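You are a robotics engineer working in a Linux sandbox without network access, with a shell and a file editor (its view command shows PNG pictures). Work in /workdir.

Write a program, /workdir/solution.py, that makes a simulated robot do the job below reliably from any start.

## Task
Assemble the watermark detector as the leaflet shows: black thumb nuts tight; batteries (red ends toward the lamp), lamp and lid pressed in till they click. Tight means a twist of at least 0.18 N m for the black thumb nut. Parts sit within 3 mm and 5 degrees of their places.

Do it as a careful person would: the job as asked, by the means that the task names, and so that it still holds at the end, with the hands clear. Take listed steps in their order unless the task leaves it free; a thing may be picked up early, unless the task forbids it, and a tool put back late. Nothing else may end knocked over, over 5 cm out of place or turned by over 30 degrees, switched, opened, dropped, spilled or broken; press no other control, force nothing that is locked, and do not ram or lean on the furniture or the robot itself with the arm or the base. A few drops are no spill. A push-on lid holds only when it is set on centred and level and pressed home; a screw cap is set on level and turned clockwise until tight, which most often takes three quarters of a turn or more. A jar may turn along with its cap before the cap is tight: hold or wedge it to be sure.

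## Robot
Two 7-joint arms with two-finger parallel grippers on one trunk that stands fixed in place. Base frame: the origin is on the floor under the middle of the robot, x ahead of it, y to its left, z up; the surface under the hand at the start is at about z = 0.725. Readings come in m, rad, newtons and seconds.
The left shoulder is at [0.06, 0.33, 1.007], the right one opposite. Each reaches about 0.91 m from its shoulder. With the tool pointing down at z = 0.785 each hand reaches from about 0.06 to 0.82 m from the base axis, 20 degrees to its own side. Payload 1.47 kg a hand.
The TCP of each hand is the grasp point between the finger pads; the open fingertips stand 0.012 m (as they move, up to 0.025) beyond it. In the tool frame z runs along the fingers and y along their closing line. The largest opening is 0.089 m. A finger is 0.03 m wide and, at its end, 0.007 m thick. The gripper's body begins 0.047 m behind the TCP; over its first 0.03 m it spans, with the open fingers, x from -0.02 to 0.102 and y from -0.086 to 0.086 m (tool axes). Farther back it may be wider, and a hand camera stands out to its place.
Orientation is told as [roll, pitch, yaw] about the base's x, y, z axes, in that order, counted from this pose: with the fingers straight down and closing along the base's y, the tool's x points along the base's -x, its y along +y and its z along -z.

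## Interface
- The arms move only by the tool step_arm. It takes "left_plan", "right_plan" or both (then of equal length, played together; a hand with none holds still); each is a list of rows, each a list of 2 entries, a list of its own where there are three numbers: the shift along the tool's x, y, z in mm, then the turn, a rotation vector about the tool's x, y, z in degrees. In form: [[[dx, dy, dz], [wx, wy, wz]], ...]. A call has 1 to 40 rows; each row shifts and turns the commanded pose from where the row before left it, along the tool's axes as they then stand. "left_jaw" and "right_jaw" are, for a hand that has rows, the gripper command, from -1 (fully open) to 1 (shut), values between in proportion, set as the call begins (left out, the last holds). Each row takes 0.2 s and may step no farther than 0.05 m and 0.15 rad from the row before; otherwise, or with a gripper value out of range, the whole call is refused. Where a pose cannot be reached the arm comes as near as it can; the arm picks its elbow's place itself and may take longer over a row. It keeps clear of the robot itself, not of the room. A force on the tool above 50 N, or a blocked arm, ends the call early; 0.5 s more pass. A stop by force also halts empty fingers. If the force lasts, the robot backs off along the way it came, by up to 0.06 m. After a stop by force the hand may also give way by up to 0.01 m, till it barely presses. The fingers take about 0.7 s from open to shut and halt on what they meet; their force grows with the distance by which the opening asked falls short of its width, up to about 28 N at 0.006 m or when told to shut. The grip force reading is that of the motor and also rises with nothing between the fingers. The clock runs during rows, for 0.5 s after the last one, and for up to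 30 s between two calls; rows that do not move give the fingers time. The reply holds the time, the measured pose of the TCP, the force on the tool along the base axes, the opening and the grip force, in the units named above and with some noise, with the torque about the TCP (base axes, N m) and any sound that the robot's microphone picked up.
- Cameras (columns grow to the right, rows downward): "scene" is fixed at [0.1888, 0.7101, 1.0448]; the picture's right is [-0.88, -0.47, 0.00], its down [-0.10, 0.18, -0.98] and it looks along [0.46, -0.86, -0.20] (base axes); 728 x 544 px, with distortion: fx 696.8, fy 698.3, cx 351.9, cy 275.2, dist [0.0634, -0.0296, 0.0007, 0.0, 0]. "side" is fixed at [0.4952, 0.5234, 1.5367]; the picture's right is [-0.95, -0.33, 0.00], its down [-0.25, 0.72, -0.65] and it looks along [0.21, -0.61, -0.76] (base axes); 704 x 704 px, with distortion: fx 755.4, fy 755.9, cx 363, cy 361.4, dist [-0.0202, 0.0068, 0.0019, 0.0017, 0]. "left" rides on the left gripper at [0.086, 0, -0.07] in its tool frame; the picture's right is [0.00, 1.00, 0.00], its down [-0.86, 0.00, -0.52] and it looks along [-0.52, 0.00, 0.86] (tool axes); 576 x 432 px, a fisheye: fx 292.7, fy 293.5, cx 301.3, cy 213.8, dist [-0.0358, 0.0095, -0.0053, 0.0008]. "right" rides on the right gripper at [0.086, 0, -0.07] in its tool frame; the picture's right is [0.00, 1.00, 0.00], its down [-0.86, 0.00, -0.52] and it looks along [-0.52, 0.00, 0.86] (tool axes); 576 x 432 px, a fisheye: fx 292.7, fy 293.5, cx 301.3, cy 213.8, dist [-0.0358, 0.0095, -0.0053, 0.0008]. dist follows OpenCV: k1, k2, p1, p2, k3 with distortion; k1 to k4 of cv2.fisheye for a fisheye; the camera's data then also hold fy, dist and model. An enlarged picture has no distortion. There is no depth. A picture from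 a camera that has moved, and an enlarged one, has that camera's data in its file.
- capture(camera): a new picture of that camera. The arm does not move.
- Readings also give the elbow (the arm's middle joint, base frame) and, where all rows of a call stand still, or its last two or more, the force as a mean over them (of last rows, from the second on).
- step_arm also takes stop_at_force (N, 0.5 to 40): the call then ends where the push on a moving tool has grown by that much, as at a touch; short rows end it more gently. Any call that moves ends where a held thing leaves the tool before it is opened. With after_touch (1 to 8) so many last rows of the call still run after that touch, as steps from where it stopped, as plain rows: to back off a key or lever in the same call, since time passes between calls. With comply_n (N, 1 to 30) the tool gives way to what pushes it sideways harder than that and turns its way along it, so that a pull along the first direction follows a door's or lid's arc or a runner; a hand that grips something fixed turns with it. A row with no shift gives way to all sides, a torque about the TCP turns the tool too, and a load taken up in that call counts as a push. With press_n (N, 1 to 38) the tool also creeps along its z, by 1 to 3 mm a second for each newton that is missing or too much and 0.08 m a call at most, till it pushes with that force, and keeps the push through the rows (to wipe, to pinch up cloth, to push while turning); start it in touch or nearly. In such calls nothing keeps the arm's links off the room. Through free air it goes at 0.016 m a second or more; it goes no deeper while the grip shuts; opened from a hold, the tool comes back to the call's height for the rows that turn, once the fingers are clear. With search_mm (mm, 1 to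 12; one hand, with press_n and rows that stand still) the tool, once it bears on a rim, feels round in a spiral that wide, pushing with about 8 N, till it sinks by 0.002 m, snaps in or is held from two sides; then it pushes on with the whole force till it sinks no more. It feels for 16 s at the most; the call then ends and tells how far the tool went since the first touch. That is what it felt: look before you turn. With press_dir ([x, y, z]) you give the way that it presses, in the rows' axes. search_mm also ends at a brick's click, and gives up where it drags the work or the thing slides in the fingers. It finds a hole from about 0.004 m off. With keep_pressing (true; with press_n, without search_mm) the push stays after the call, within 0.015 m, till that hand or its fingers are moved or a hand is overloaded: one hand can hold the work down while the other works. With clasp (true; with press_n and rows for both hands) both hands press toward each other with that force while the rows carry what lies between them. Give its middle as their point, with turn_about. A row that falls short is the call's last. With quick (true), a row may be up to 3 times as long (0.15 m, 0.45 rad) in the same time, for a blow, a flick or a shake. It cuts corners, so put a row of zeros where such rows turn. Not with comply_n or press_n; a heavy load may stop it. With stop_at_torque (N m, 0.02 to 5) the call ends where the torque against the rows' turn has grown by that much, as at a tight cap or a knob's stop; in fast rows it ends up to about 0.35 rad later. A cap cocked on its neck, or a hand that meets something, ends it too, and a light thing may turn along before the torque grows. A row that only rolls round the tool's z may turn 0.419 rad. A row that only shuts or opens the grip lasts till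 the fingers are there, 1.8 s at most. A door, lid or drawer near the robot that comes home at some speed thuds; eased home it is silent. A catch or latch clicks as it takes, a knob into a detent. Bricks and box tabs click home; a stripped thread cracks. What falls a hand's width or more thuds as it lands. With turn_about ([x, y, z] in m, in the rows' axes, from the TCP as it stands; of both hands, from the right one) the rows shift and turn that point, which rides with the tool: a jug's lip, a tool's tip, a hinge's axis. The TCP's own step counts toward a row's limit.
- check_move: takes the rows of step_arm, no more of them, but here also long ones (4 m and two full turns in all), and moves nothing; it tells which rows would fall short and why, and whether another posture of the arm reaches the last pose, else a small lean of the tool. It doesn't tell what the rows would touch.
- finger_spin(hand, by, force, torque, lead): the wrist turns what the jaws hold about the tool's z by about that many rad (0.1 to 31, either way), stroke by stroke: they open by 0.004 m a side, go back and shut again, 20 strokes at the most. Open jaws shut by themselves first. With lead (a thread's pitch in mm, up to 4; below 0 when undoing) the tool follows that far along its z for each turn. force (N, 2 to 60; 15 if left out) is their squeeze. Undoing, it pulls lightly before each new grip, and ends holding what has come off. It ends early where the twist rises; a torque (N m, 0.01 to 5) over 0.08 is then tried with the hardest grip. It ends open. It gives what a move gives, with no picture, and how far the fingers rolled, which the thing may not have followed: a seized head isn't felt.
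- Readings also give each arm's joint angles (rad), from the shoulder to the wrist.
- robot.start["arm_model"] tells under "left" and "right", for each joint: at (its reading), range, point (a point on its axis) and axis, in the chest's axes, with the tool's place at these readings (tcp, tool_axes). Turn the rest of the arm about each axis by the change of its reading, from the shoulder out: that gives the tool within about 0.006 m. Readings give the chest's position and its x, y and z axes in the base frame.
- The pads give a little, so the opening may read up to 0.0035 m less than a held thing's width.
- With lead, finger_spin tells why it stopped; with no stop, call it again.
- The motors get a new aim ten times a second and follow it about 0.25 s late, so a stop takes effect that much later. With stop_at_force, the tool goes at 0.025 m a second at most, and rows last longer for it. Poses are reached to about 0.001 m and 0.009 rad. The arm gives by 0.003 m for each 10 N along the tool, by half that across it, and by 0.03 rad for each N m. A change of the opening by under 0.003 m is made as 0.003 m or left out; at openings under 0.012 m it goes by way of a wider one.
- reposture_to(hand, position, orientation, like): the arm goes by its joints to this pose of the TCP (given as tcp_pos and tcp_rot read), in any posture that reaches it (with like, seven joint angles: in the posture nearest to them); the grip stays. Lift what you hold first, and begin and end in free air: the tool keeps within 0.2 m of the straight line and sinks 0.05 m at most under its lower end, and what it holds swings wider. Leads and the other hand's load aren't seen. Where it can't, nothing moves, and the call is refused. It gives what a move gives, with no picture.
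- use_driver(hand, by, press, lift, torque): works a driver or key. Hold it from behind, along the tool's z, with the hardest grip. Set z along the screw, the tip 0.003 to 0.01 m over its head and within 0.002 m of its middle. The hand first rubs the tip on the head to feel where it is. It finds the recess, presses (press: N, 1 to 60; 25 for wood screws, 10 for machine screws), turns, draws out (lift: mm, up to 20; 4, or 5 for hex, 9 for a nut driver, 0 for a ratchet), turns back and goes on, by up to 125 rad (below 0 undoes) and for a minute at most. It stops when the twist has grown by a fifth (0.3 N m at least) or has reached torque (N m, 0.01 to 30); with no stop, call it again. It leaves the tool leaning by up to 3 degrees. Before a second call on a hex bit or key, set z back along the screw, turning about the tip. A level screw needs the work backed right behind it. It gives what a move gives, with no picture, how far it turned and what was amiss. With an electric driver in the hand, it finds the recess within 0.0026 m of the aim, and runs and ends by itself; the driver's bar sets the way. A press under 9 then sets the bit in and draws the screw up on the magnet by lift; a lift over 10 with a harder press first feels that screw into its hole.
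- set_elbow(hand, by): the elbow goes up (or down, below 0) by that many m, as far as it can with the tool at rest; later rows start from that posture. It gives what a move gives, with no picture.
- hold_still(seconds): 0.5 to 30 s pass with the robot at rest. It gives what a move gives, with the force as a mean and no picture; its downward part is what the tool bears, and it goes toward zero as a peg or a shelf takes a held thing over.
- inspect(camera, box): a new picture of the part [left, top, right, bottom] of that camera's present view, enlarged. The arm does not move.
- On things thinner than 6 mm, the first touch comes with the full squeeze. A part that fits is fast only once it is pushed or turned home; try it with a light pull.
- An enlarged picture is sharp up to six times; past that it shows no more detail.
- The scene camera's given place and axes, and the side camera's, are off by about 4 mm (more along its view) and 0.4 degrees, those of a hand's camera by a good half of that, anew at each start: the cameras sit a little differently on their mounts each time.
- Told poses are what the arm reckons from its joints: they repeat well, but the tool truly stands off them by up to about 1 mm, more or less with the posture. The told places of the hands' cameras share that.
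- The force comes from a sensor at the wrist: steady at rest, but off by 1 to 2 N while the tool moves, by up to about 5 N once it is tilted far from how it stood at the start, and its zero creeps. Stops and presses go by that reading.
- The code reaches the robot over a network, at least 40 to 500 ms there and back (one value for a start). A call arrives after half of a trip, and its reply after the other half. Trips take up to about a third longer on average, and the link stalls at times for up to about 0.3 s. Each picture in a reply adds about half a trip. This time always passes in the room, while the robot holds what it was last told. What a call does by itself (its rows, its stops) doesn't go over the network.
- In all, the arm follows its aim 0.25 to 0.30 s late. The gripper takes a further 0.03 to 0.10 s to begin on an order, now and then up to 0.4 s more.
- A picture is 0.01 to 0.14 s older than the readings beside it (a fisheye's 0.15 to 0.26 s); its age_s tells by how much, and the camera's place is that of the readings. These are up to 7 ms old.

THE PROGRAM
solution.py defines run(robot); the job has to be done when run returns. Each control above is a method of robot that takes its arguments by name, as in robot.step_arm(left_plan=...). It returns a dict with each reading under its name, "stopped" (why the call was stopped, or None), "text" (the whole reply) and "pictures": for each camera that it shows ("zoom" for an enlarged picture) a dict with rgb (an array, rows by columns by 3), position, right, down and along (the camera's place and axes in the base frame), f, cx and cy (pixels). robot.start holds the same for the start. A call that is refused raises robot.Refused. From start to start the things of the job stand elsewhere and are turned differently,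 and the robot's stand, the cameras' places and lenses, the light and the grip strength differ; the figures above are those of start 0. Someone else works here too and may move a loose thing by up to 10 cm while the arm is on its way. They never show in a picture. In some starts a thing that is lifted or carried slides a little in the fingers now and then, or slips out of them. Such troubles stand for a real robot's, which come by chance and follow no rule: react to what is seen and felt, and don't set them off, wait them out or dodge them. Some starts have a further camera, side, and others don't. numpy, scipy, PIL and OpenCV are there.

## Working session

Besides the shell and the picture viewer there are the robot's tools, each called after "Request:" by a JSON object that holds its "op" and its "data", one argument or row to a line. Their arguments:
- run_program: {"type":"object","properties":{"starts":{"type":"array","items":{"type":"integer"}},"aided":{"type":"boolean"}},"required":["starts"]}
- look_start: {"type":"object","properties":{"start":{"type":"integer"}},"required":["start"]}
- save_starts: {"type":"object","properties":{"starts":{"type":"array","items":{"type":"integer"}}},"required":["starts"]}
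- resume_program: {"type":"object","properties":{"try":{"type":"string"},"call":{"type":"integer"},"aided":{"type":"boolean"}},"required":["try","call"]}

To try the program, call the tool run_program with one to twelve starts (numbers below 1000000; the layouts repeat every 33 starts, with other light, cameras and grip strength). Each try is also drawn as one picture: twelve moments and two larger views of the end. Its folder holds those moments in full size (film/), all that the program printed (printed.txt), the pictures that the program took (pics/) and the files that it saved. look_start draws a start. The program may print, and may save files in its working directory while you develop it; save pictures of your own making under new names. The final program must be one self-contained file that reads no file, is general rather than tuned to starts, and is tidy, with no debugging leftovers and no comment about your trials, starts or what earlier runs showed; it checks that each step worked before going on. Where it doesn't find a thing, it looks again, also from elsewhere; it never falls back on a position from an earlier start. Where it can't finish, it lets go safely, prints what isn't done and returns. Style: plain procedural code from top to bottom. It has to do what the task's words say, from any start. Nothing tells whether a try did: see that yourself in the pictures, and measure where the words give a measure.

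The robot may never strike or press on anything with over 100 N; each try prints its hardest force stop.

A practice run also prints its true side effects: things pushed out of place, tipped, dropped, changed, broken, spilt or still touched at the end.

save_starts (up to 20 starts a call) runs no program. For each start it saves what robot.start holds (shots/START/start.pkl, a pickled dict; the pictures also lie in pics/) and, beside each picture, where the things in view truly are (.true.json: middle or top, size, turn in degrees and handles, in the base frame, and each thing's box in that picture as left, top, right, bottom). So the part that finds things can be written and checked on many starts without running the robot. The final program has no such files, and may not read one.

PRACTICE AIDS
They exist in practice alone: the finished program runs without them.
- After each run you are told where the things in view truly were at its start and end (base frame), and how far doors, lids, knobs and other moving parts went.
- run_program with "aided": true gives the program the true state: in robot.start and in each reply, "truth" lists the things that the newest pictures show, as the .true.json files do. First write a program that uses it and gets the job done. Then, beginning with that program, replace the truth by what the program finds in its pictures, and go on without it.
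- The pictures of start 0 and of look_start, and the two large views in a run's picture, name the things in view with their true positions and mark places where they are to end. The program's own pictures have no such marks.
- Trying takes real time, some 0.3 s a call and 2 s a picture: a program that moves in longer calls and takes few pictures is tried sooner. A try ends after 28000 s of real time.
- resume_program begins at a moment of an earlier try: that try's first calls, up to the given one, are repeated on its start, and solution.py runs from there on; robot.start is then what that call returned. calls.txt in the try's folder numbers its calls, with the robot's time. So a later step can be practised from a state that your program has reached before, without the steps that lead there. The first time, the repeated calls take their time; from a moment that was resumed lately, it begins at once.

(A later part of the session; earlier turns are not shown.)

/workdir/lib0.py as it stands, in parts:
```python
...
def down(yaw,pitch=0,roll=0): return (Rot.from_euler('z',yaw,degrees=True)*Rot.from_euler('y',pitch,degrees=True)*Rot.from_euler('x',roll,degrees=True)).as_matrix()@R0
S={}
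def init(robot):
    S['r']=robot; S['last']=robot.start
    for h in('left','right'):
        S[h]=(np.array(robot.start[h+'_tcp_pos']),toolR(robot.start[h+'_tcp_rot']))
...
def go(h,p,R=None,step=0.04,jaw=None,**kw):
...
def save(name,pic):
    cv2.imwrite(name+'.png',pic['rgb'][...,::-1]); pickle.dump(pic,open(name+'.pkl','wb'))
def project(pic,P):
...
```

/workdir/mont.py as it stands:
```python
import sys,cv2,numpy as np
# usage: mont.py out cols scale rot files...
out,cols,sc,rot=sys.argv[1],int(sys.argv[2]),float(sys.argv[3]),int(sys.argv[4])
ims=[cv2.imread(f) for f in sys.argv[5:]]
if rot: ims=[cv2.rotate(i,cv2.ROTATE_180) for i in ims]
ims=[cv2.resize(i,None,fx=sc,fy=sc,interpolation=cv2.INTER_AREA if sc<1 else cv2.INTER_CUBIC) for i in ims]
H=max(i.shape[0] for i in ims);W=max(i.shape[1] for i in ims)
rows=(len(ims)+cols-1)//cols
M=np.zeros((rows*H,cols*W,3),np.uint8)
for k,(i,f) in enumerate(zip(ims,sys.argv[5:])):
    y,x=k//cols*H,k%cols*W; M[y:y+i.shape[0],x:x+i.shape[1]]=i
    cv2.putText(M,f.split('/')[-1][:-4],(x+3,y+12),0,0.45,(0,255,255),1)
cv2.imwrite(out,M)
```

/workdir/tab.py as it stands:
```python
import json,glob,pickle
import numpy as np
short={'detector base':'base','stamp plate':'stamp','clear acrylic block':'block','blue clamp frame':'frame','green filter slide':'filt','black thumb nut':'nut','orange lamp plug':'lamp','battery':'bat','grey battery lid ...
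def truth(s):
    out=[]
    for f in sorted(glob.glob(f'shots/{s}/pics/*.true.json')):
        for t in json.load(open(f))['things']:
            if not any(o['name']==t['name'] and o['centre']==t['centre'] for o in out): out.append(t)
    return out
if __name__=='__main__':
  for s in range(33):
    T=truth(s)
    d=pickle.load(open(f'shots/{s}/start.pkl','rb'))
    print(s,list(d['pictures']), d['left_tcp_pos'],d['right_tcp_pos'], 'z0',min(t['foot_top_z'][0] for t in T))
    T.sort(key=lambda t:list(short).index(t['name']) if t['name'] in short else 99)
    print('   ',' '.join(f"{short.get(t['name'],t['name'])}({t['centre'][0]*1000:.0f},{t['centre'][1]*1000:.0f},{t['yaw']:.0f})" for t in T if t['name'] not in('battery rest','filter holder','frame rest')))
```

View /tmp/m.png

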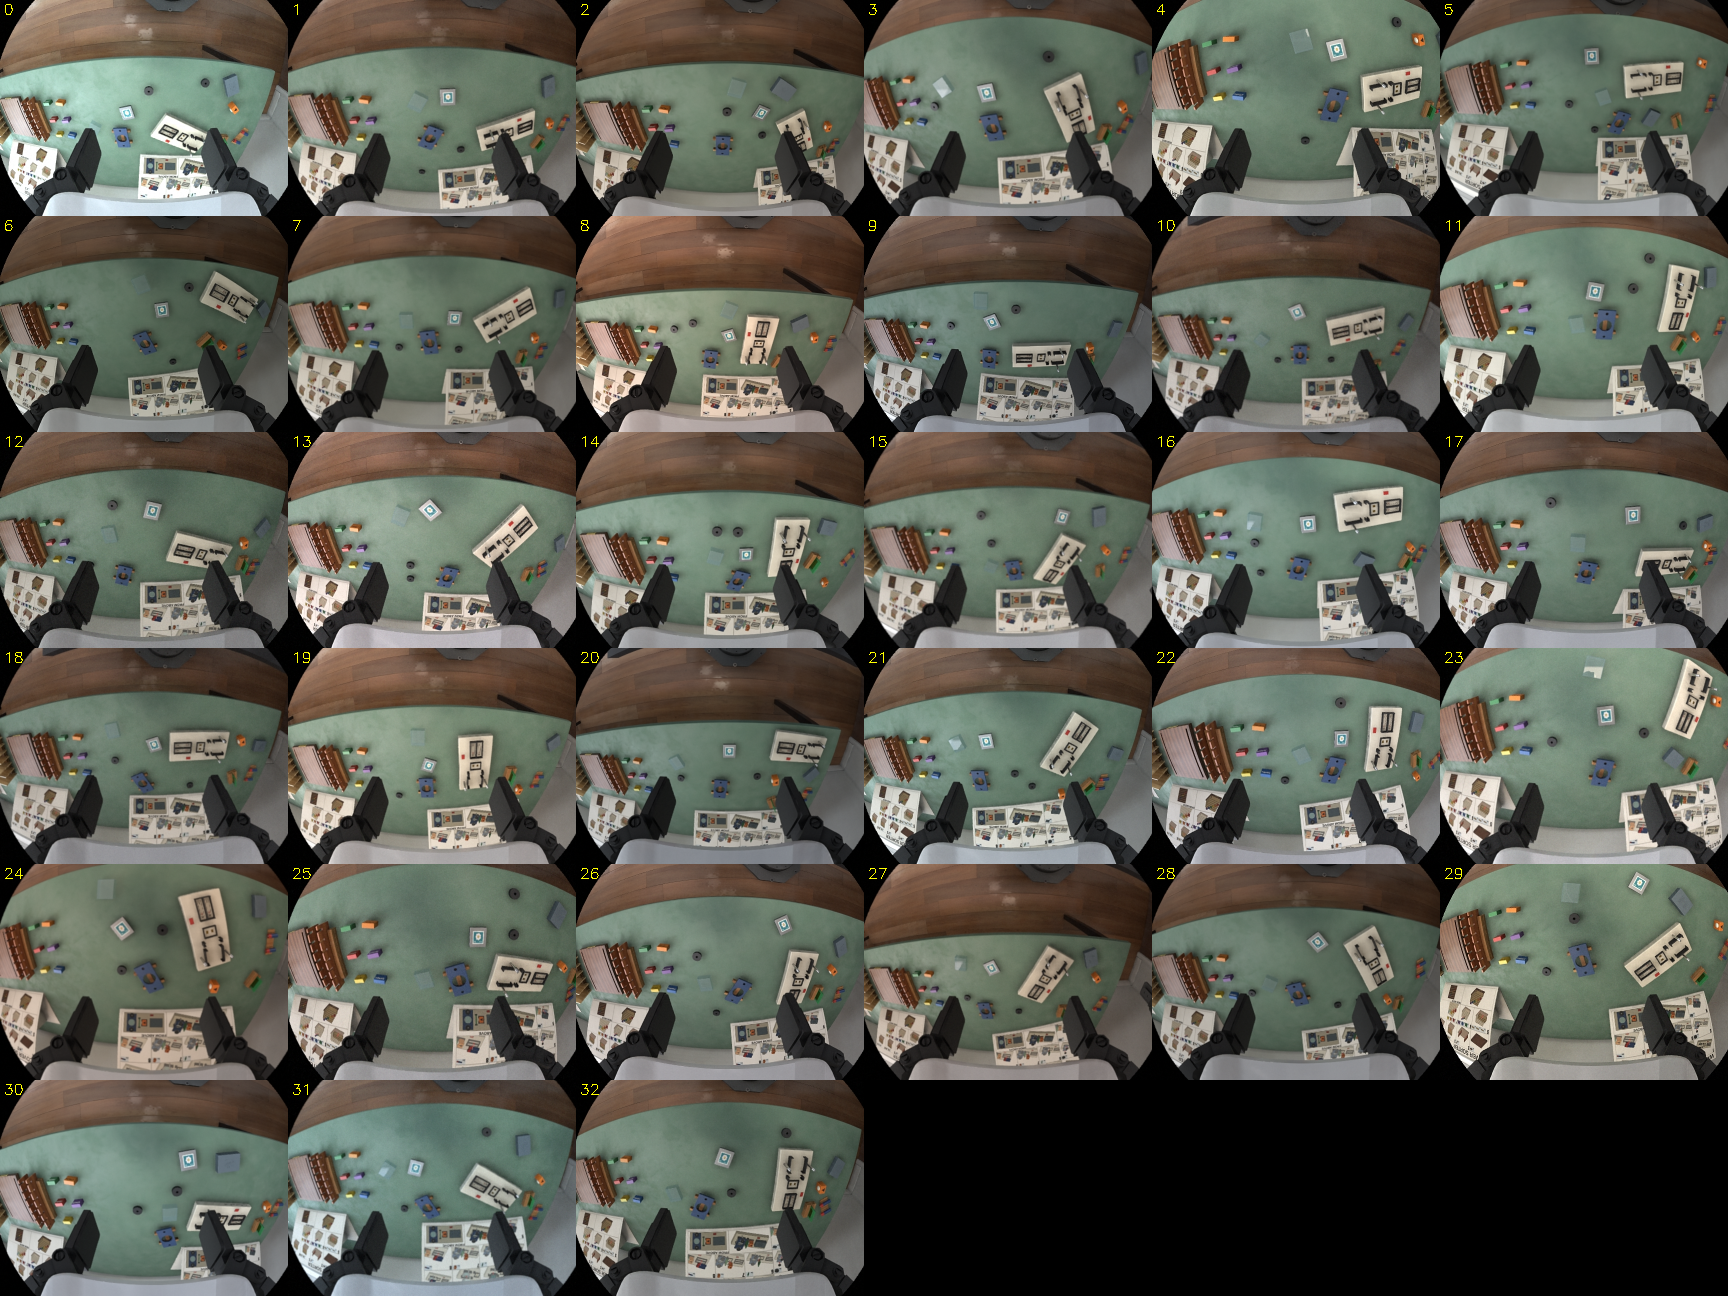

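```bash
cd /workdir
python3 - <<'E'
from tab import *
SH={'L':np.array([0.06,0.33]),'R':np.array([0.06,-0.33])}
for s in range(33):
    T=truth(s); b=[t for t in T if t['name']=='detector base'][0]
    a=np.radians(b['yaw']); u=np.array([np.cos(a),np.sin(a)]); v=np.array([-u[1],u[0]]); c=np.array(b['centre'][:2])
    posts=[c+0.06*u+k*0.037*v for k in(-1,1)]
    o=f"{s:2d} postR {max(np.linalg.norm(p-SH['R']) for p in posts):.2f} postL {max(np.linalg.norm(p-SH['L']) for p in posts):.2f} batL {np.linalg.norm(c-0.065*u-SH['L']):.2f} | "
    for t in T:
        if t['name'] in short and short[t['name']] not in('base','brest','fhold','frest'):
            d={k:np.linalg.norm(np.array(t['centre'][:2])-SH[k]) for k in SH}
            k=min(d,key=d.get)
            if d[k]>0.69: o+=f" {short[t['name']]}:{k}{d[k]:.2f}"
    print(o)
import pickle
d=pickle.load(open('shots/0/start.pkl','rb'))
E
cat > body.py <<'E'
def run(robot):
    init(robot)
    h='right'
    def raw(pl,**kw):
        r=robot.step_arm(right_plan=pl,**kw); S['last']=r
        print(r['clock'],pl[0],len(pl),r['right_tcp_pos'],r['right_tcp_rot'],r['right_contact_force'],r['right_finger_gap'],r['right_gripper_force'],r['stopped']); return r
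    Z=[[0,0,0],[0,0,0]]
    go(h,[0.55,-0.2,0.85],down(0))
    for i in range(4): raw([Z])
    r=robot.hold_still(seconds=2); print(r['text'])
    for d in (1,1,1,-1,-1,-1,0.3,0.3,0.3,0.3,-0.3,-0.3,-0.3,-0.3):
        raw([[[d,0,0],[0,0,0]]])
    for d in (0.5,0.5,0.5,-0.5,-0.5,-0.5):
        raw([[[0,d,0],[0,0,0]]])
    for d in (0.2,0.2,0.2,-0.2,-0.2,-0.2):
        raw([[[0,0,0],[0,0,d]]])
    for i in range(3):
        raw([[[0,0,20],[0,0,0]]]*2); raw([Z]*2); raw([[[0,0,-20],[0,0,0]]]*2); raw([Z]*2)
    for j in (0,0.5,0.55,0.8,1,-0.5,-1):
        raw([Z],right_jaw=j)
    print(robot.check_move(right_plan=[[[-300,0,0],[0,0,0]]]))
    print(robot.check_move(right_plan=[[[0,0,0],[0,0,-120]]]))
    print(robot.check_move(right_plan=[[[0,0,0],[0,0,120]]]))
E
cat lib0.py body.py > solution.py
```

```text
 0 postR 0.79 postL 0.78 batL 0.74 |  filt:L0.72 bat:L0.71
 1 postR 0.72 postL 0.81 batL 0.69 |  filt:L0.74 nut:R0.85 nut:R0.72
 2 postR 0.70 postL 0.67 batL 0.71 |  filt:L0.74 bat:L0.70 bat:L0.75
 3 postR 0.60 postL 0.58 batL 0.62 | 
 4 postR 0.65 postL 0.69 batL 0.57 |  nut:R0.72
 5 postR 0.54 postL 0.60 batL 0.48 | 
 6 postR 0.68 postL 0.53 batL 0.50 |  nut:R0.75 bat:L0.71
 7 postR 0.68 postL 0.62 batL 0.49 |  filt:L0.69 bat:L0.70
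 8 postR 0.75 postL 0.78 batL 0.65 |  frame:R0.71 filt:L0.76
 9 postR 0.74 postL 0.77 batL 0.81 |  filt:L0.71 bat:L0.79 bat:L0.83
10 postR 0.71 postL 0.53 batL 0.58 |  filt:L0.71 nut:L0.71
11 postR 0.59 postL 0.66 batL 0.74 |  filt:R0.79 lamp:L0.74 bat:L0.69
12 postR 0.75 postL 0.67 batL 0.66 |  bat:L0.70
13 postR 0.68 postL 0.64 batL 0.51 |  lamp:L0.72
14 postR 0.58 postL 0.63 batL 0.71 |  lamp:L0.73
15 postR 0.63 postL 0.66 batL 0.77 | 
16 postR 0.54 postL 0.58 batL 0.46 | 
17 postR 0.78 postL 0.68 batL 0.69 | 
18 postR 0.65 postL 0.52 batL 0.56 | 
19 postR 0.70 postL 0.74 batL 0.62 |  nut:R0.72 nut:L0.75 lamp:L0.71
20 postR 0.76 postL 0.51 batL 0.50 |  filt:L0.75 bat:L0.73
21 postR 0.67 postL 0.64 batL 0.52 |  nut:R0.70 lamp:L0.76 bat:L0.70
22 postR 0.58 postL 0.80 batL 0.69 |  lamp:L0.72
23 postR 0.52 postL 0.56 batL 0.66 |  filt:L0.74
24 postR 0.64 postL 0.54 batL 0.43 | 
25 postR 0.68 postL 0.75 batL 0.66 |  bat:L0.73
26 postR 0.54 postL 0.65 batL 0.72 | 
27 postR 0.55 postL 0.65 batL 0.76 |  filt:R0.76 nut:R0.70 bat:L0.73
28 postR 0.56 postL 0.56 batL 0.58 |  nut:R0.72 lid:L0.70
29 postR 0.66 postL 0.69 batL 0.80 |  filt:L0.71
30 postR 0.72 postL 0.79 batL 0.71 |  frame:R0.74 filt:L0.72
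31 postR 0.72 postL 0.65 batL 0.62 |  bat:L0.69
32 postR 0.60 postL 0.54 batL 0.62 | 
```

Request:
{"op": "run_program", "data": {
  "starts": [0]
}}

```text
start 0: the program ran to its end; ended at 51 s after 54 calls; force stops 0; side effects: none; picture: runs/006_start0/film.png
truly, at the start (base frame, m): detector base middle [0.709, -0.027, 0.758], turned 61.0 degrees; stamp plate middle [0.616, -0.217, 0.729], turned -77.0 degrees; clear acrylic block middle [0.681, -0.345, 0.735], turned -122.0 degrees; blue clamp frame middle [0.719, -0.244, 0.74], turned -86.0 degrees; green filter slide middle [0.753, 0.147, 0.756], turned -100.0 degrees; black thumb nut middle [0.537, -0.147, 0.731], turned -176.0 degrees; black thumb nut middle [0.508, 0.021, 0.731], turned -127.0 degrees; orange lamp plug middle [0.591, 0.143, 0.741], turned -43.0 degrees; battery middle [0.72, 0.258, 0.736], turned -118.0 degrees; battery middle [0.767, 0.234, 0.736], turned -118.0 degrees; grey battery lid middle [0.511, 0.117, 0.734], turned 26.0 degrees; battery rest middle [0.743, 0.247, 0.729], turned -118.0 degrees; filter holder middle [0.753, 0.147, 0.735], turned -10.0 degrees; frame rest middle [0.719, -0.244, 0.731], turned -86.0 degrees
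truly, at the end (base frame, m): detector base middle [0.709, -0.027, 0.758], turned 61.0 degrees; stamp plate middle [0.616, -0.217, 0.729], turned -77.0 degrees; clear acrylic block middle [0.681, -0.345, 0.735], turned -122.0 degrees; blue clamp frame middle [0.719, -0.244, 0.74], turned -86.0 degrees; green filter slide middle [0.753, 0.147, 0.756], turned -100.0 degrees; black thumb nut middle [0.537, -0.147, 0.731], turned -176.0 degrees; black thumb nut middle [0.508, 0.021, 0.731], turned -127.0 degrees; orange lamp plug middle [0.591, 0.143, 0.741], turned -43.0 degrees; battery middle [0.72, 0.258, 0.736], turned -118.0 degrees; battery middle [0.767, 0.234, 0.736], turned -118.0 degrees; grey battery lid middle [0.511, 0.117, 0.734], turned 26.0 degrees; frame rest middle [0.719, -0.244, 0.731], turned -86.0 degrees; orange index tab middle [0.57, -0.455, 0.738], turned -99.0 degrees; purple index tab middle [0.645, -0.455, 0.738], turned -81.0 degrees; blue index tab middle [0.72, -0.455, 0.738], turned -98.0 degrees; green index tab middle [0.57, -0.52, 0.738], turned -88.0 degrees
 [[0, 0, 0], [0, 0, 0]] 2 [0.5499, -0.2005, 0.8496] [0.0, 0.0, 0.0] [0.6, 0.2, -0.1] 0.0888 0.1 None
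35.0 [[0, 0, 20], [0, 0, 0]] 2 [0.5504, -0.2008, 0.8097] [0.0, 0.002, 0.0] [-0.1, 0.0, -0.6] 0.0888 0.0 None
36.0 [[0, 0, 0], [0, 0, 0]] 2 [0.5494, -0.2004, 0.8097] [0.0, 0.0, 0.0] [0.0, 0.0, -0.6] 0.0888 0.1 None
37.0 [[0, 0, -20], [0, 0, 0]] 2 [0.5492, -0.201, 0.8501] [0.0, 0.0, 0.0] [0.0, -0.2, -0.1] 0.0888 0.1 None
38.0 [[0, 0, 0], [0, 0, 0]] 2 [0.5498, -0.2006, 0.85] [0.0, 0.0, 0.0] [0.2, 0.3, 0.2] 0.0888 0.0 None
39.0 [[0, 0, 20], [0, 0, 0]] 2 [0.5501, -0.2008, 0.81] [0.0, 0.002, 0.0] [0.5, -0.2, 0.2] 0.0888 0.1 None
40.0 [[0, 0, 0], [0, 0, 0]] 2 [0.5497, -0.2009, 0.81] [0.0, 0.0, 0.0] [0.3, 0.0, 0.0] 0.0888 0.1 None
41.0 [[0, 0, -20], [0, 0, 0]] 2 [0.5494, -0.201, 0.8497] [0.0, 0.0, 0.0] [-0.2, -0.2, -0.5] 0.0888 0.0 None
42.0 [[0, 0, 0], [0, 0, 0]] 2 [0.5494, -0.2009, 0.8499] [0.0, 0.0, 0.0] [0.0, -0.2, -0.4] 0.0888 0.2 None
43.2 [[0, 0, 0], [0, 0, 0]] 1 [0.5493, -0.2009, 0.8499] [0.0, 0.0, 0.0] [0.0, -0.1, -0.3] 0.0445 0.1 None
44.2 [[0, 0, 0], [0, 0, 0]] 1 [0.5493, -0.2009, 0.8499] [0.0, 0.0, 0.0] [0.1, -0.2, -0.4] 0.0224 0.1 None
45.6 [[0, 0, 0], [0, 0, 0]] 1 [0.5493, -0.2009, 0.8499] [0.0, 0.0, 0.0] [0.0, -0.2, -0.5] 0.0193 0.0 None
46.6 [[0, 0, 0], [0, 0, 0]] 1 [0.5493, -0.2009, 0.8499] [0.0, 0.0, 0.0] [0.0, -0.1, -0.5] 0.0084 0.0 None
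48.0 [[0, 0, 0], [0, 0, 0]] 1 [0.5493, -0.2009, 0.8499] [0.0, 0.0, 0.0] [0.0, -0.2, -0.3] 0.0 22.9 None
49.4 [[0, 0, 0], [0, 0, 0]] 1 [0.5493, -0.2009, 0.8499] [0.0, 0.0, 0.0] [0.0, -0.2, -0.4] 0.0672 0.1 None
50.6 [[0, 0, 0], [0, 0, 0]] 1 [0.5493, -0.2009, 0.8499] [0.0, 0.0, 0.0] [0.0, -0.2, -0.4] 0.0888 0.1 None
{'stopped': None, 'text': 'right hand would fall short: row 1 (row 1: the arm is stretched; short by 0.082 m and 0.0 rad; no clear posture reaches the last pose from here)', 'right hand would fall short': 'row 1 (row 1: the arm is stretched; short by 0.082 m and 0.0 rad; no clear posture reaches the last pose from here)', 'pictures': {}}
{'stopped': None, 'text': 'right hand would fall short: row 1 (row 1: joint 7 at its end (1 is at the shoulder); short by 0.0 m and 1.1 rad; another posture of the arm reaches the last pose)', 'right hand would fall short': 'row 1 (row 1: joint 7 at its end (1 is at the shoulder); short by 0.0 m and 1.1 rad; another posture of the arm reaches the last pose)', 'pictures': {}}
{'stopped': None, 'text': 'every row is in reach', 'every row is in reach': '', 'pictures': {}}
```

```bash
cd /workdir; head -62 runs/006_start0/printed.txt | cut -c1-150
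```

```text
go right [ 0.55 -0.2   0.85] -> [0.5502, -0.2, 0.8507] [0.0, 0.0, 0.0] [0.0, 0.0, 0.0] None []
4.2 [[0, 0, 0], [0, 0, 0]] 1 [0.549, -0.2006, 0.8492] [0.0, 0.002, 0.0] [-0.3, 0.0, 0.0] 0.0888 0.0 None
5.0 [[0, 0, 0], [0, 0, 0]] 1 [0.5493, -0.2005, 0.8496] [0.0, 0.0, 0.0] [-0.2, 0.2, 0.1] 0.0888 0.0 None
5.8 [[0, 0, 0], [0, 0, 0]] 1 [0.5492, -0.2005, 0.8496] [0.0, 0.0, 0.0] [-0.1, 0.1, 0.1] 0.0888 0.1 None
6.6 [[0, 0, 0], [0, 0, 0]] 1 [0.5492, -0.2005, 0.8496] [0.0, 0.0, 0.0] [-0.1, 0.2, 0.2] 0.0888 0.0 None
clock: 9.2
left_tcp_pos: [0.4365, 0.2265, 0.9952]
left_tcp_rot: [0.0, 0.0, 0.0]
left_contact_force: [0.1, 0.0, 0.1]
left_mean force: [0.12, 0.04, 0.06]
left_torque: [0.0, 0.02, 0.0]
left_finger_gap: 0.0888
left_gripper_force: 0.0
left_joint angles: [0.588, -0.297, -0.288, 2.25, -0.089, 1.178, -2.796]
left_elbow: [0.0369, 0.3631, 1.3019]
right_tcp_pos: [0.5492, -0.2005, 0.8496]
right_tcp_rot: [0.0, 0.0, 0.0]
right_contact_force: [-0.3, 0.1, 0.1]
right_mean force: [-0.24, 0.1, 0.13]
right_torque: [-0.02, -0.05, 0.0]
right_finger_gap: 0.0888
right_gripper_force: 0.0
right_joint angles: [0.838, 0.325, -0.613, 2.054, 0.251, 0.834, -3.061]
right_elbow: [0.172, -0.25, 1.271]
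chest position: [0.0001, 0.0001, 1.0069]
chest axes: [[1.0, 0.0, 0.0], [0.0, 1.0, 0.0], [0.0, 0.0, 1.0]]
10.0 [[1, 0, 0], [0, 0, 0]] 1 [0.5484, -0.2009, 0.8494] [0.0, 0.0, 0.0] [-0.1, 0.1, -0.1] 0.0888 0.1 None
10.8 [[1, 0, 0], [0, 0, 0]] 1 [0.5479, -0.1997, 0.8495] [0.0, 0.0, 0.0] [-0.2, 0.3, -0.1] 0.0888 0.0 None
11.6 [[1, 0, 0], [0, 0, 0]] 1 [0.5468, -0.2003, 0.8494] [0.0, 0.0, 0.0] [0.2, 0.2, -0.2] 0.0888 0.0 None
12.4 [[-1, 0, 0], [0, 0, 0]] 1 [0.5469, -0.2003, 0.8495] [0.0, 0.0, 0.0] [0.1, 0.3, -0.1] 0.0888 0.1 None
13.2 [[-1, 0, 0], [0, 0, 0]] 1 [0.5483, -0.2009, 0.8496] [0.0, 0.0, 0.0] [0.3, 0.3, -0.3] 0.0888 0.0 None
14.0 [[-1, 0, 0], [0, 0, 0]] 1 [0.5496, -0.2003, 0.8497] [0.0, 0.0, 0.0] [0.4, 0.2, -0.4] 0.0888 0.0 None
14.8 [[0.3, 0, 0], [0, 0, 0]] 1 [0.5494, -0.2004, 0.8495] [0.0, 0.0, 0.0] [0.4, 0.2, -0.4] 0.0888 0.1 None
15.6 [[0.3, 0, 0], [0, 0, 0]] 1 [0.5495, -0.2004, 0.8496] [0.0, 0.0, 0.0] [0.4, 0.2, -0.4] 0.0888 0.1 None
16.4 [[0.3, 0, 0], [0, 0, 0]] 1 [0.5495, -0.2004, 0.8496] [0.0, 0.0, 0.0] [0.4, 0.2, -0.4] 0.0888 0.1 None
17.2 [[0.3, 0, 0], [0, 0, 0]] 1 [0.5482, -0.201, 0.8494] [0.0, 0.0, 0.0] [0.5, 0.4, -0.4] 0.0888 0.1 None
18.0 [[-0.3, 0, 0], [0, 0, 0]] 1 [0.5483, -0.2009, 0.8496] [0.0, 0.0, 0.0] [0.6, 0.3, -0.3] 0.0888 0.0 None
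18.8 [[-0.3, 0, 0], [0, 0, 0]] 1 [0.5495, -0.2002, 0.8497] [0.0, 0.0, 0.0] [0.5, 0.3, -0.5] 0.0888 0.1 None
19.6 [[-0.3, 0, 0], [0, 0, 0]] 1 [0.5493, -0.2003, 0.8496] [0.0, 0.0, 0.0] [0.4, 0.4, -0.4] 0.0888 0.1 None
20.4 [[-0.3, 0, 0], [0, 0, 0]] 1 [0.5494, -0.2003, 0.8496] [0.0, 0.0, 0.0] [0.5, 0.4, -0.6] 0.0888 0.1 None
21.2 [[0, 0.5, 0], [0, 0, 0]] 1 [0.5494, -0.2003, 0.8496] [0.0, 0.0, 0.0] [0.4, 0.2, -0.4] 0.0888 0.1 None
22.0 [[0, 0.5, 0], [0, 0, 0]] 1 [0.5504, -0.1998, 0.8495] [0.0, 0.0, 0.0] [0.1, 0.2, -0.2] 0.0888 0.0 None
22.8 [[0, 0.5, 0], [0, 0, 0]] 1 [0.5497, -0.1987, 0.8493] [0.0, 0.0, 0.0] [0.1, 0.2, -0.3] 0.0888 0.0 None
23.6 [[0, -0.5, 0], [0, 0, 0]] 1 [0.5498, -0.1988, 0.8494] [0.0, 0.0, 0.0] [0.2, 0.1, -0.3] 0.0888 0.0 None
24.4 [[0, -0.5, 0], [0, 0, 0]] 1 [0.5503, -0.1999, 0.8494] [0.0, 0.0, 0.0] [-0.2, 0.3, -0.3] 0.0888 0.0 None
25.2 [[0, -0.5, 0], [0, 0, 0]] 1 [0.5493, -0.2004, 0.8496] [0.0, 0.0, 0.0] [-0.4, 0.3, -0.3] 0.0888 0.1 None
26.0 [[0, 0, 0], [0, 0, 0.2]] 1 [0.5494, -0.2003, 0.8497] [0.0, 0.0, 0.0] [-0.3, 0.4, -0.5] 0.0888 0.0 None
26.8 [[0, 0, 0], [0, 0, 0.2]] 1 [0.5494, -0.2003, 0.8498] [0.0, 0.0, -0.009] [-0.3, 0.4, 0.0] 0.0888 0.1 None
27.6 [[0, 0, 0], [0, 0, 0.2]] 1 [0.5494, -0.2003, 0.8497] [0.0, 0.0, -0.009] [-0.2, 0.2, -0.1] 0.0888 0.0 None
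28.4 [[0, 0, 0], [0, 0, -0.2]] 1 [0.5494, -0.2003, 0.8497] [0.0, 0.0, -0.009] [-0.3, 0.2, -0.1] 0.0888 0.0 None
29.2 [[0, 0, 0], [0, 0, -0.2]] 1 [0.5494, -0.2003, 0.8497] [0.0, 0.0, -0.009] [-0.1, 0.2, -0.1] 0.0888 0.1 None
30.0 [[0, 0, 0], [0, 0, -0.2]] 1 [0.5494, -0.2003, 0.8497] [0.0, 0.0, 0.0] [-0.5, 0.2, -0.2] 0.0888 0.1 None
31.0 [[0, 0, 20], [0, 0, 0]] 2 [0.55, -0.2004, 0.8101] [0.0, 0.0, 0.0] [0.6, -0.1, 0.1] 0.0888 0.1 None
32.0 [[0, 0, 0], [0, 0, 0]] 2 [0.5496, -0.2004, 0.81] [0.0, 0.0, 0.0] [0.3, 0.1, -0.4] 0.0888 0.1 None
33.0 [[0, 0, -20], [0, 0, 0]] 2 [0.5495, -0.2006, 0.8498] [0.0, 0.0, 0.0] [0.8, 0.6, -0.5] 0.0888 0.1 None
34.0 [[0, 0, 0], [0, 0, 0]] 2 [0.5499, -0.2005, 0.8496] [0.0, 0.0, 0.0] [0.6, 0.2, -0.1] 0.0888 0.1 None
35.0 [[0, 0, 20], [0, 0, 0]] 2 [0.5504, -0.2008, 0.8097] [0.0, 0.002, 0.0] [-0.1, 0.0, -0.6] 0.0888 0.0 None
36.0 [[0, 0, 0], [0, 0, 0]] 2 [0.5494, -0.2004, 0.8097] [0.0, 0.0, 0.0] [0.0, 0.0, -0.6] 0.0888 0.1 None
37.0 [[0, 0, -20], [0, 0, 0]] 2 [0.5492, -0.201, 0.8501] [0.0, 0.0, 0.0] [0.0, -0.2, -0.1] 0.0888 0.1 None
38.0 [[0, 0, 0], [0, 0, 0]] 2 [0.5498, -0.2006, 0.85] [0.0, 0.0, 0.0] [0.2, 0.3, 0.2] 0.0888 0.0 None
39.0 [[0, 0, 20], [0, 0, 0]] 2 [0.5501, -0.2008, 0.81] [0.0, 0.002, 0.0] [0.5, -0.2, 0.2] 0.0888 0.1 None
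40.0 [[0, 0, 0], [0, 0, 0]] 2 [0.5497, -0.2009, 0.81] [0.0, 0.0, 0.0] [0.3, 0.0, 0.0] 0.0888 0.1 None
```

```bash
cd /workdir
cat > body.py <<'E'
def run(robot):
    init(robot)
    Z=[[0,0,0],[0,0,0]]
    c=np.array([0.458,0.016,0.745]); a=np.radians(-77); u=np.array([np.cos(a),np.sin(a),0])
    go('left',[0.35,0.55,1.05])
    h='right'; n=0
    for yaw,pitch in ((0,0),(0,28),(-60,0),(-77,28),(-130,0),(-180,0),(-77,-20)):
        R=down(yaw,pitch)
        al=R@np.array([-0.517,0,0.856]); 
        cam=c-al*0.27
        p=cam-R@np.array([0.086,0,-0.07])
        go(h,p,R); S['last']=robot.step_arm(right_plan=[Z]*3)
        pic=robot.capture(camera=h)['pictures'][h]; save(f'f{n}',pic)
        for k,s in enumerate((-0.06,0.0,0.06)):
            uu,vv=project(pic,c+u*s)
            r=robot.inspect(camera=h,box=[int(uu-66),int(vv-66),int(uu+66),int(vv+66)]); save(f'b{n}{k}',r['pictures']['zoom'])
        n+=1
E
cat lib0.py body.py > solution.py
```

```text
(no output)
```

Request:
{"op": "run_program", "data": {
  "starts": [16]
}}

```text
start 16: the program ran to its end; ended at 32 s after 43 calls; force stops 0; side effects: none; picture: runs/007_start16/film.png
truly, at the start (base frame, m): detector base middle [0.458, 0.016, 0.758], turned -77.0 degrees; stamp plate middle [0.516, -0.155, 0.729], turned -83.0 degrees; clear acrylic block middle [0.504, -0.3, 0.735], turned -103.0 degrees; blue clamp frame middle [0.67, -0.182, 0.74], turned -105.0 degrees; green filter slide middle [0.657, 0.23, 0.756], turned -99.0 degrees; black thumb nut middle [0.574, -0.312, 0.731], turned 7.0 degrees; black thumb nut middle [0.697, -0.315, 0.731], turned -42.0 degrees; orange lamp plug middle [0.589, 0.217, 0.741], turned -33.0 degrees; battery middle [0.61, 0.316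, 0.736], turned -101.0 degrees; battery middle [0.661, 0.306, 0.736], turned -101.0 degrees; grey battery lid middle [0.643, 0.036, 0.734], turned 67.0 degrees; orange index tab middle [0.47, -0.405, 0.738], turned -99.0 degrees; frame rest middle [0.67, -0.182, 0.731], turned -105.0 degrees; purple index tab middle [0.545, -0.405, 0.738], turned -81.0 degrees; blue index tab middle [0.62, -0.405, 0.738], turned -98.0 degrees; green index tab middle [0.47, -0.47, 0.738], turned -88.0 degrees
truly, at the end (base frame, m): detector base middle [0.458, 0.016, 0.758], turned -77.0 degrees; stamp plate middle [0.516, -0.155, 0.729], turned -83.0 degrees; clear acrylic block middle [0.504, -0.3, 0.735], turned -103.0 degrees; blue clamp frame middle [0.67, -0.182, 0.74], turned -105.0 degrees; green filter slide middle [0.657, 0.23, 0.756], turned -99.0 degrees; black thumb nut middle [0.574, -0.312, 0.731], turned 7.0 degrees; black thumb nut middle [0.697, -0.315, 0.731], turned -42.0 degrees; orange lamp plug middle [0.589, 0.217, 0.741], turned -33.0 degrees; battery middle [0.61, 0.316, 0.736], turned -101.0 degrees; battery middle [0.661, 0.306, 0.736], turned -101.0 degrees; grey battery lid middle [0.643, 0.036, 0.734], turned 67.0 degrees; filter holder middle [0.657, 0.23, 0.735], turned -9.0 degrees; battery rest middle [0.634, 0.311, 0.729], turned -101.0 degrees; leaflet middle [0.82, 0.1, 0.858], turned -86.0 degrees; frame rest middle [0.67, -0.182, 0.731], turned -105.0 degrees
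go left [0.35 0.55 1.05] -> [0.3508, 0.5494, 1.0511] [0.002, 0.0, 0.0] [0.2, 0.0, -0.1] None []
go right [0.4044 0.016  0.9061] -> [0.4047, 0.0148, 0.9066] [0.0, -0.002, 0.002] [0.1, -0.2, -0.2] None []
go right [0.4863 0.016  0.9124] -> [0.4863, 0.0154, 0.9114] [-0.002, 0.487, -0.002] [0.2, -0.5, 0.2] None []
go right [0.4312 0.0624 0.9061] -> [0.4316, 0.0617, 0.907] [0.002, 0.005, -1.051] [0.3, -0.1, 0.4] None []
go right [ 0.4644 -0.0116  0.9124] -> [0.4641, -0.0107, 0.9127] [-0.002, 0.478, -1.347] [0.0, 0.1, 0.0] None []
go right [0.4924 0.0571 0.9061] -> [0.4925, 0.0564, 0.9059] [-0.003, -0.002, -2.271] [0.3, 0.1, -0.2] None []
go right [0.5116 0.016  0.9061] -> [0.5113, 0.0162, 0.9062] [0.0, 0.002, -3.141] [0.0, 0.0, -0.2] None []
go right [0.4343 0.1188 0.8781] -> [0.4348, 0.1187, 0.8779] [0.002, -0.349, -1.347] [0.4, -0.2, -0.2] None []
```

```bash
cd /workdir/runs/007_start16; python3 ../../mont.py /tmp/m.png 3 0.9 0 b10.png b11.png b12.png b00.png b01.png b02.png
```

```text
(no output)
```

View /tmp/m.png

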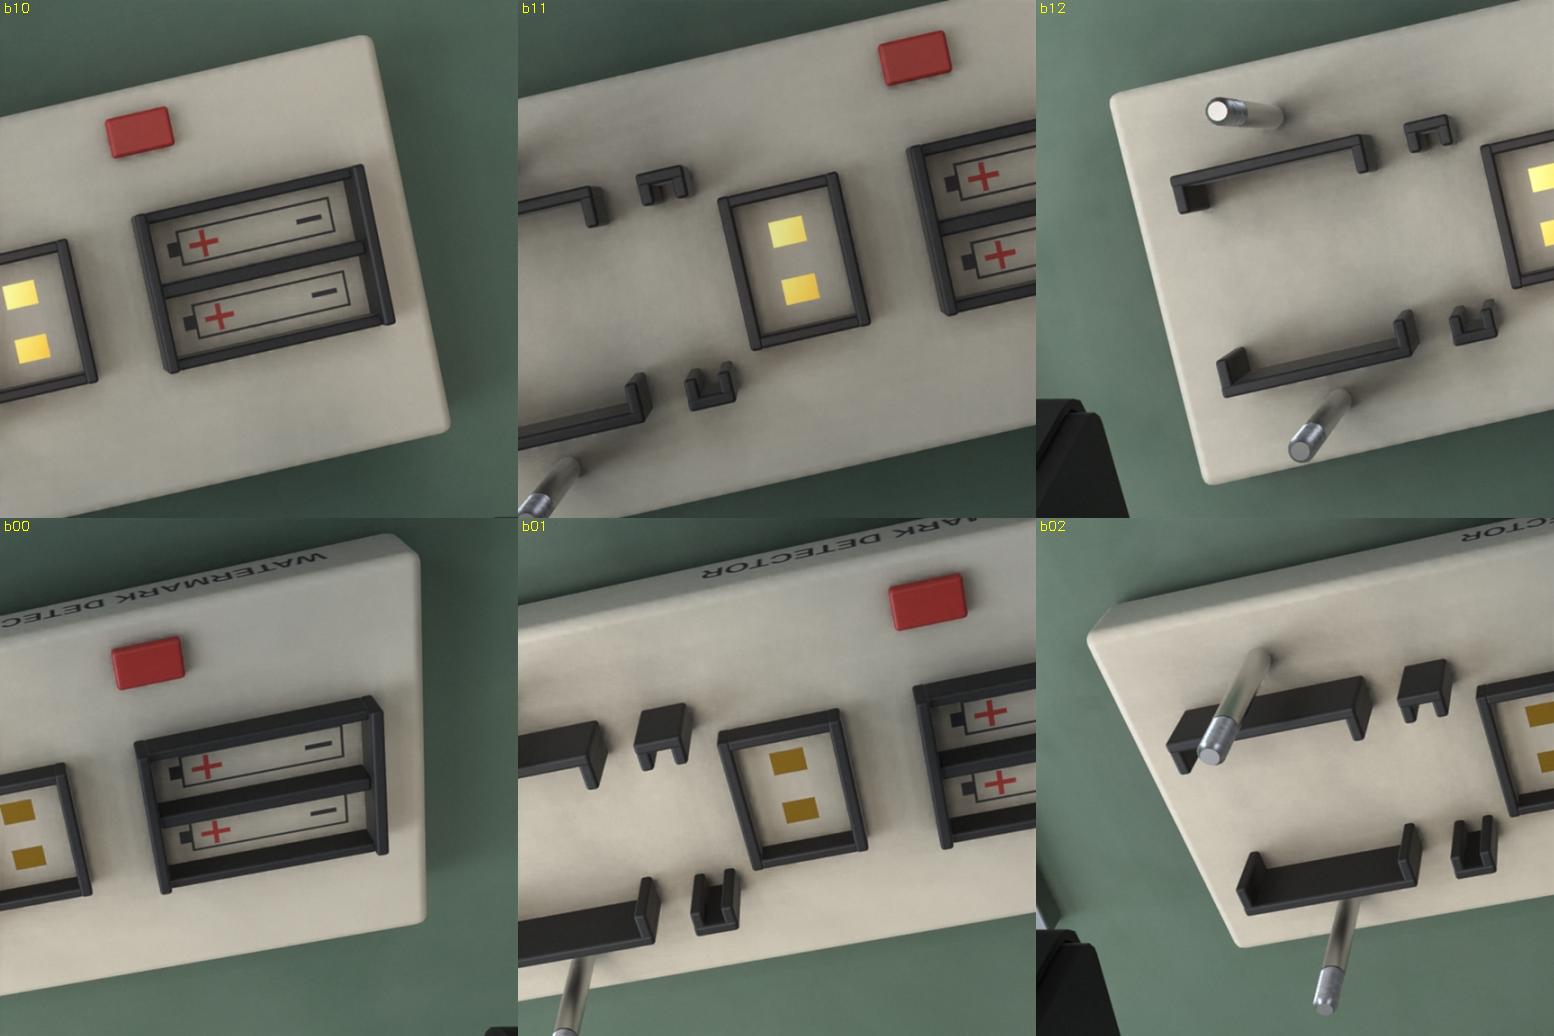

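```bash
cd /workdir; cat > ortho.py <<'E'
from lib0 import *
def ortho(pics,c,yaw,z,ur,vr,res=0.00015,grid=True):
    a=np.radians(yaw); U=np.array([np.cos(a),np.sin(a),0]);V=np.array([-U[1],U[0],0])
    us=np.arange(ur[0],ur[1],res); vs=np.arange(vr[1],vr[0],-res)
    P=np.array([c[0],c[1],z])+us[None,:,None]*U+vs[:,None,None]*V
    out=np.zeros(P.shape[:2]+(3,),np.uint8)
    for pic in pics:
        q=project(pic,P).astype(np.float32); im=cv2.remap(pic['rgb'],q[...,0],q[...,1],cv2.INTER_LINEAR)
        H,W=pic['rgb'].shape[:2]
        m=(q[...,0]>1)&(q[...,0]<W-2)&(q[...,1]>1)&(q[...,1]<H-2); out[m]=im[m]
    out=(255*(out[...,::-1]/255.)**0.7).astype(np.uint8).copy()
    if grid:
        for u in range(int(np.ceil(ur[0]*100))*10,int(ur[1]*1000)+1,10):
            x=int((u/1000-ur[0])/res); out[::4,min(x,out.shape[1]-1)]=(255,0,0); cv2.putText(out,str(u),(x+1,10),0,0.35,(0,255,255),1)
        for v in range(int(np.ceil(vr[0]*100))*10,int(vr[1]*1000)+1,10):
            y=int((vr[1]-v/1000)/res); out[min(y,out.shape[0]-1),::4]=(255,0,0); cv2.putText(out,str(v),(1,y-1),0,0.35,(0,255,255),1)
    return out
L=lambda f:pickle.load(open(f+'.pkl','rb'))
E
python3 - <<'E'
from ortho import *
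D='runs/007_start16/'
a=ortho([L(D+f'b1{k}') for k in (0,2,1)],(0.458,0.016),-77,0.725+0.022,(-0.11,0.11),(-0.06,0.06))
cv2.imwrite('/tmp/m.png',a)
E
```

```text
(no output)
```

View /tmp/m.png

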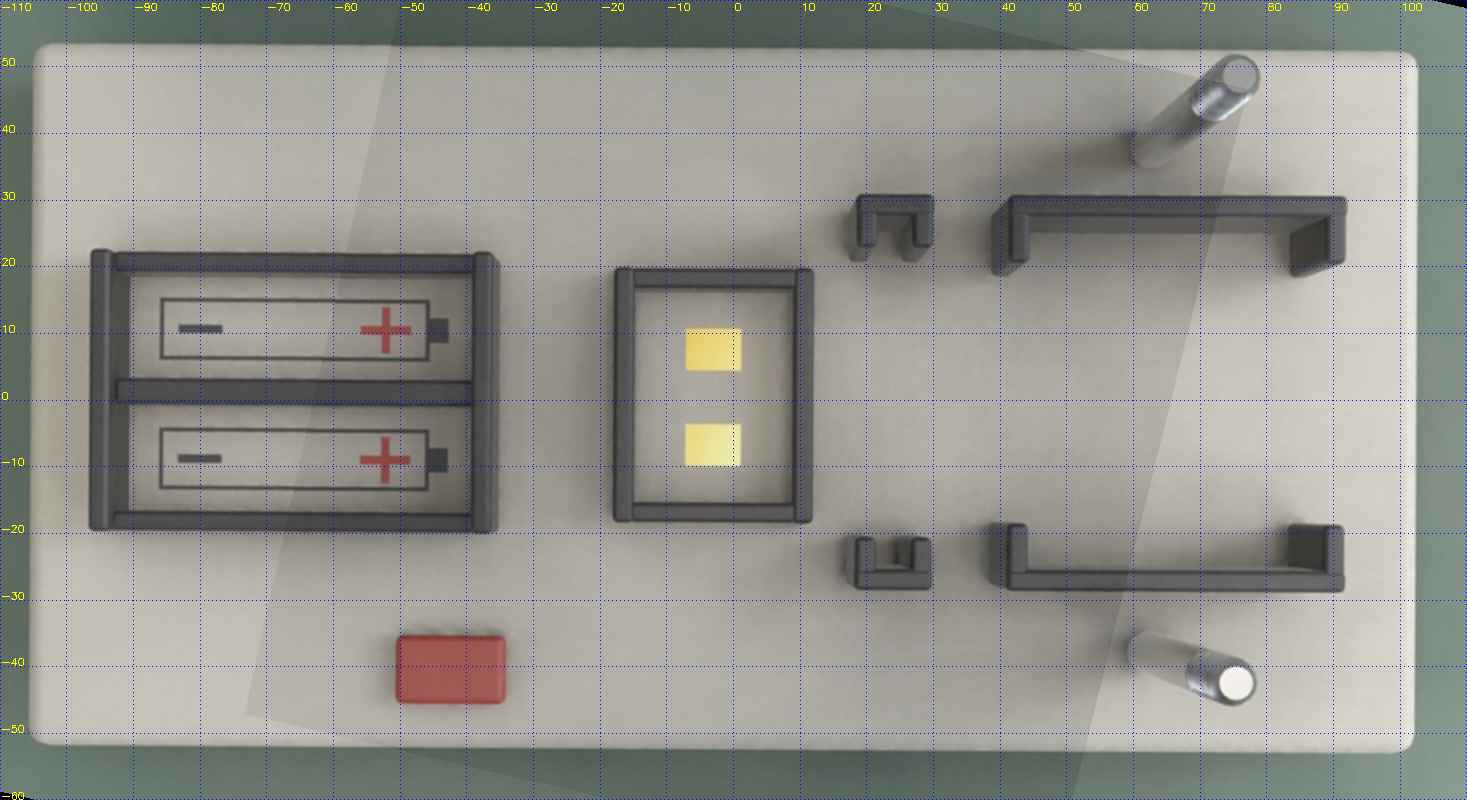

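```bash
cd /workdir; cat > body.py <<'E'
def run(robot):
    init(robot)
    Z=[[0,0,0],[0,0,0]]
    c=np.array([0.458,0.016,0.725]); a=np.radians(-77); u=np.array([np.cos(a),np.sin(a),0]); up=np.array([0,0,1.])
    go('left',[0.35,0.55,1.05])
    h='right'
    def still(n=3,**kw):
        r=robot.step_arm(right_plan=[Z]*n,**kw); S['last']=r
        print('still',r['right_tcp_pos'],r['right_tcp_rot'],r.get('right_mean force'),r['right_torque'],r['right_finger_gap'],r['right_gripper_force'])
    # touch the table, the plate
    go(h,[0.45,-0.25,0.80],down(0),jaw=1); still()
    go(h,[0.45,-0.25,0.757],step=0.02); still()
    go(h,[0.45,-0.25,0.745],step=0.001,stop_at_force=3); still()
    go(h,[0.45,-0.25,0.85])
    p=c+u*0.064
    go(h,p+up*0.125,down(-77)); go(h,p+up*0.055,step=0.02); still()
    go(h,p+up*0.040,step=0.001,stop_at_force=3); still()
    go(h,p+up*0.125)
    p=c-u*0.066
    go(h,p+up*0.125,jaw=1-0.050/0.0445); still()
    go(h,p+up*0.049,step=0.01,stop_at_force=5); still()
    still(1,right_jaw=1); still()
    go(h,p+up*0.052,step=0.002); still()
    go(h,p+up*0.060,step=0.002); still()
    go(h,p+up*0.049,step=0.002); still()
    go(h,p+up*0.049+[-0.07,-0.04,0],step=0.005); still()
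    go(h,p+up*0.049+[-0.07,-0.04,0],down(-77+40),step=0.005); still()
    still(1,right_jaw=1-0.050/0.0445)
    go(h,p+up*0.2+[-0.07,-0.04,0])
E
cat lib0.py body.py > solution.py
```

```text
(no output)
```

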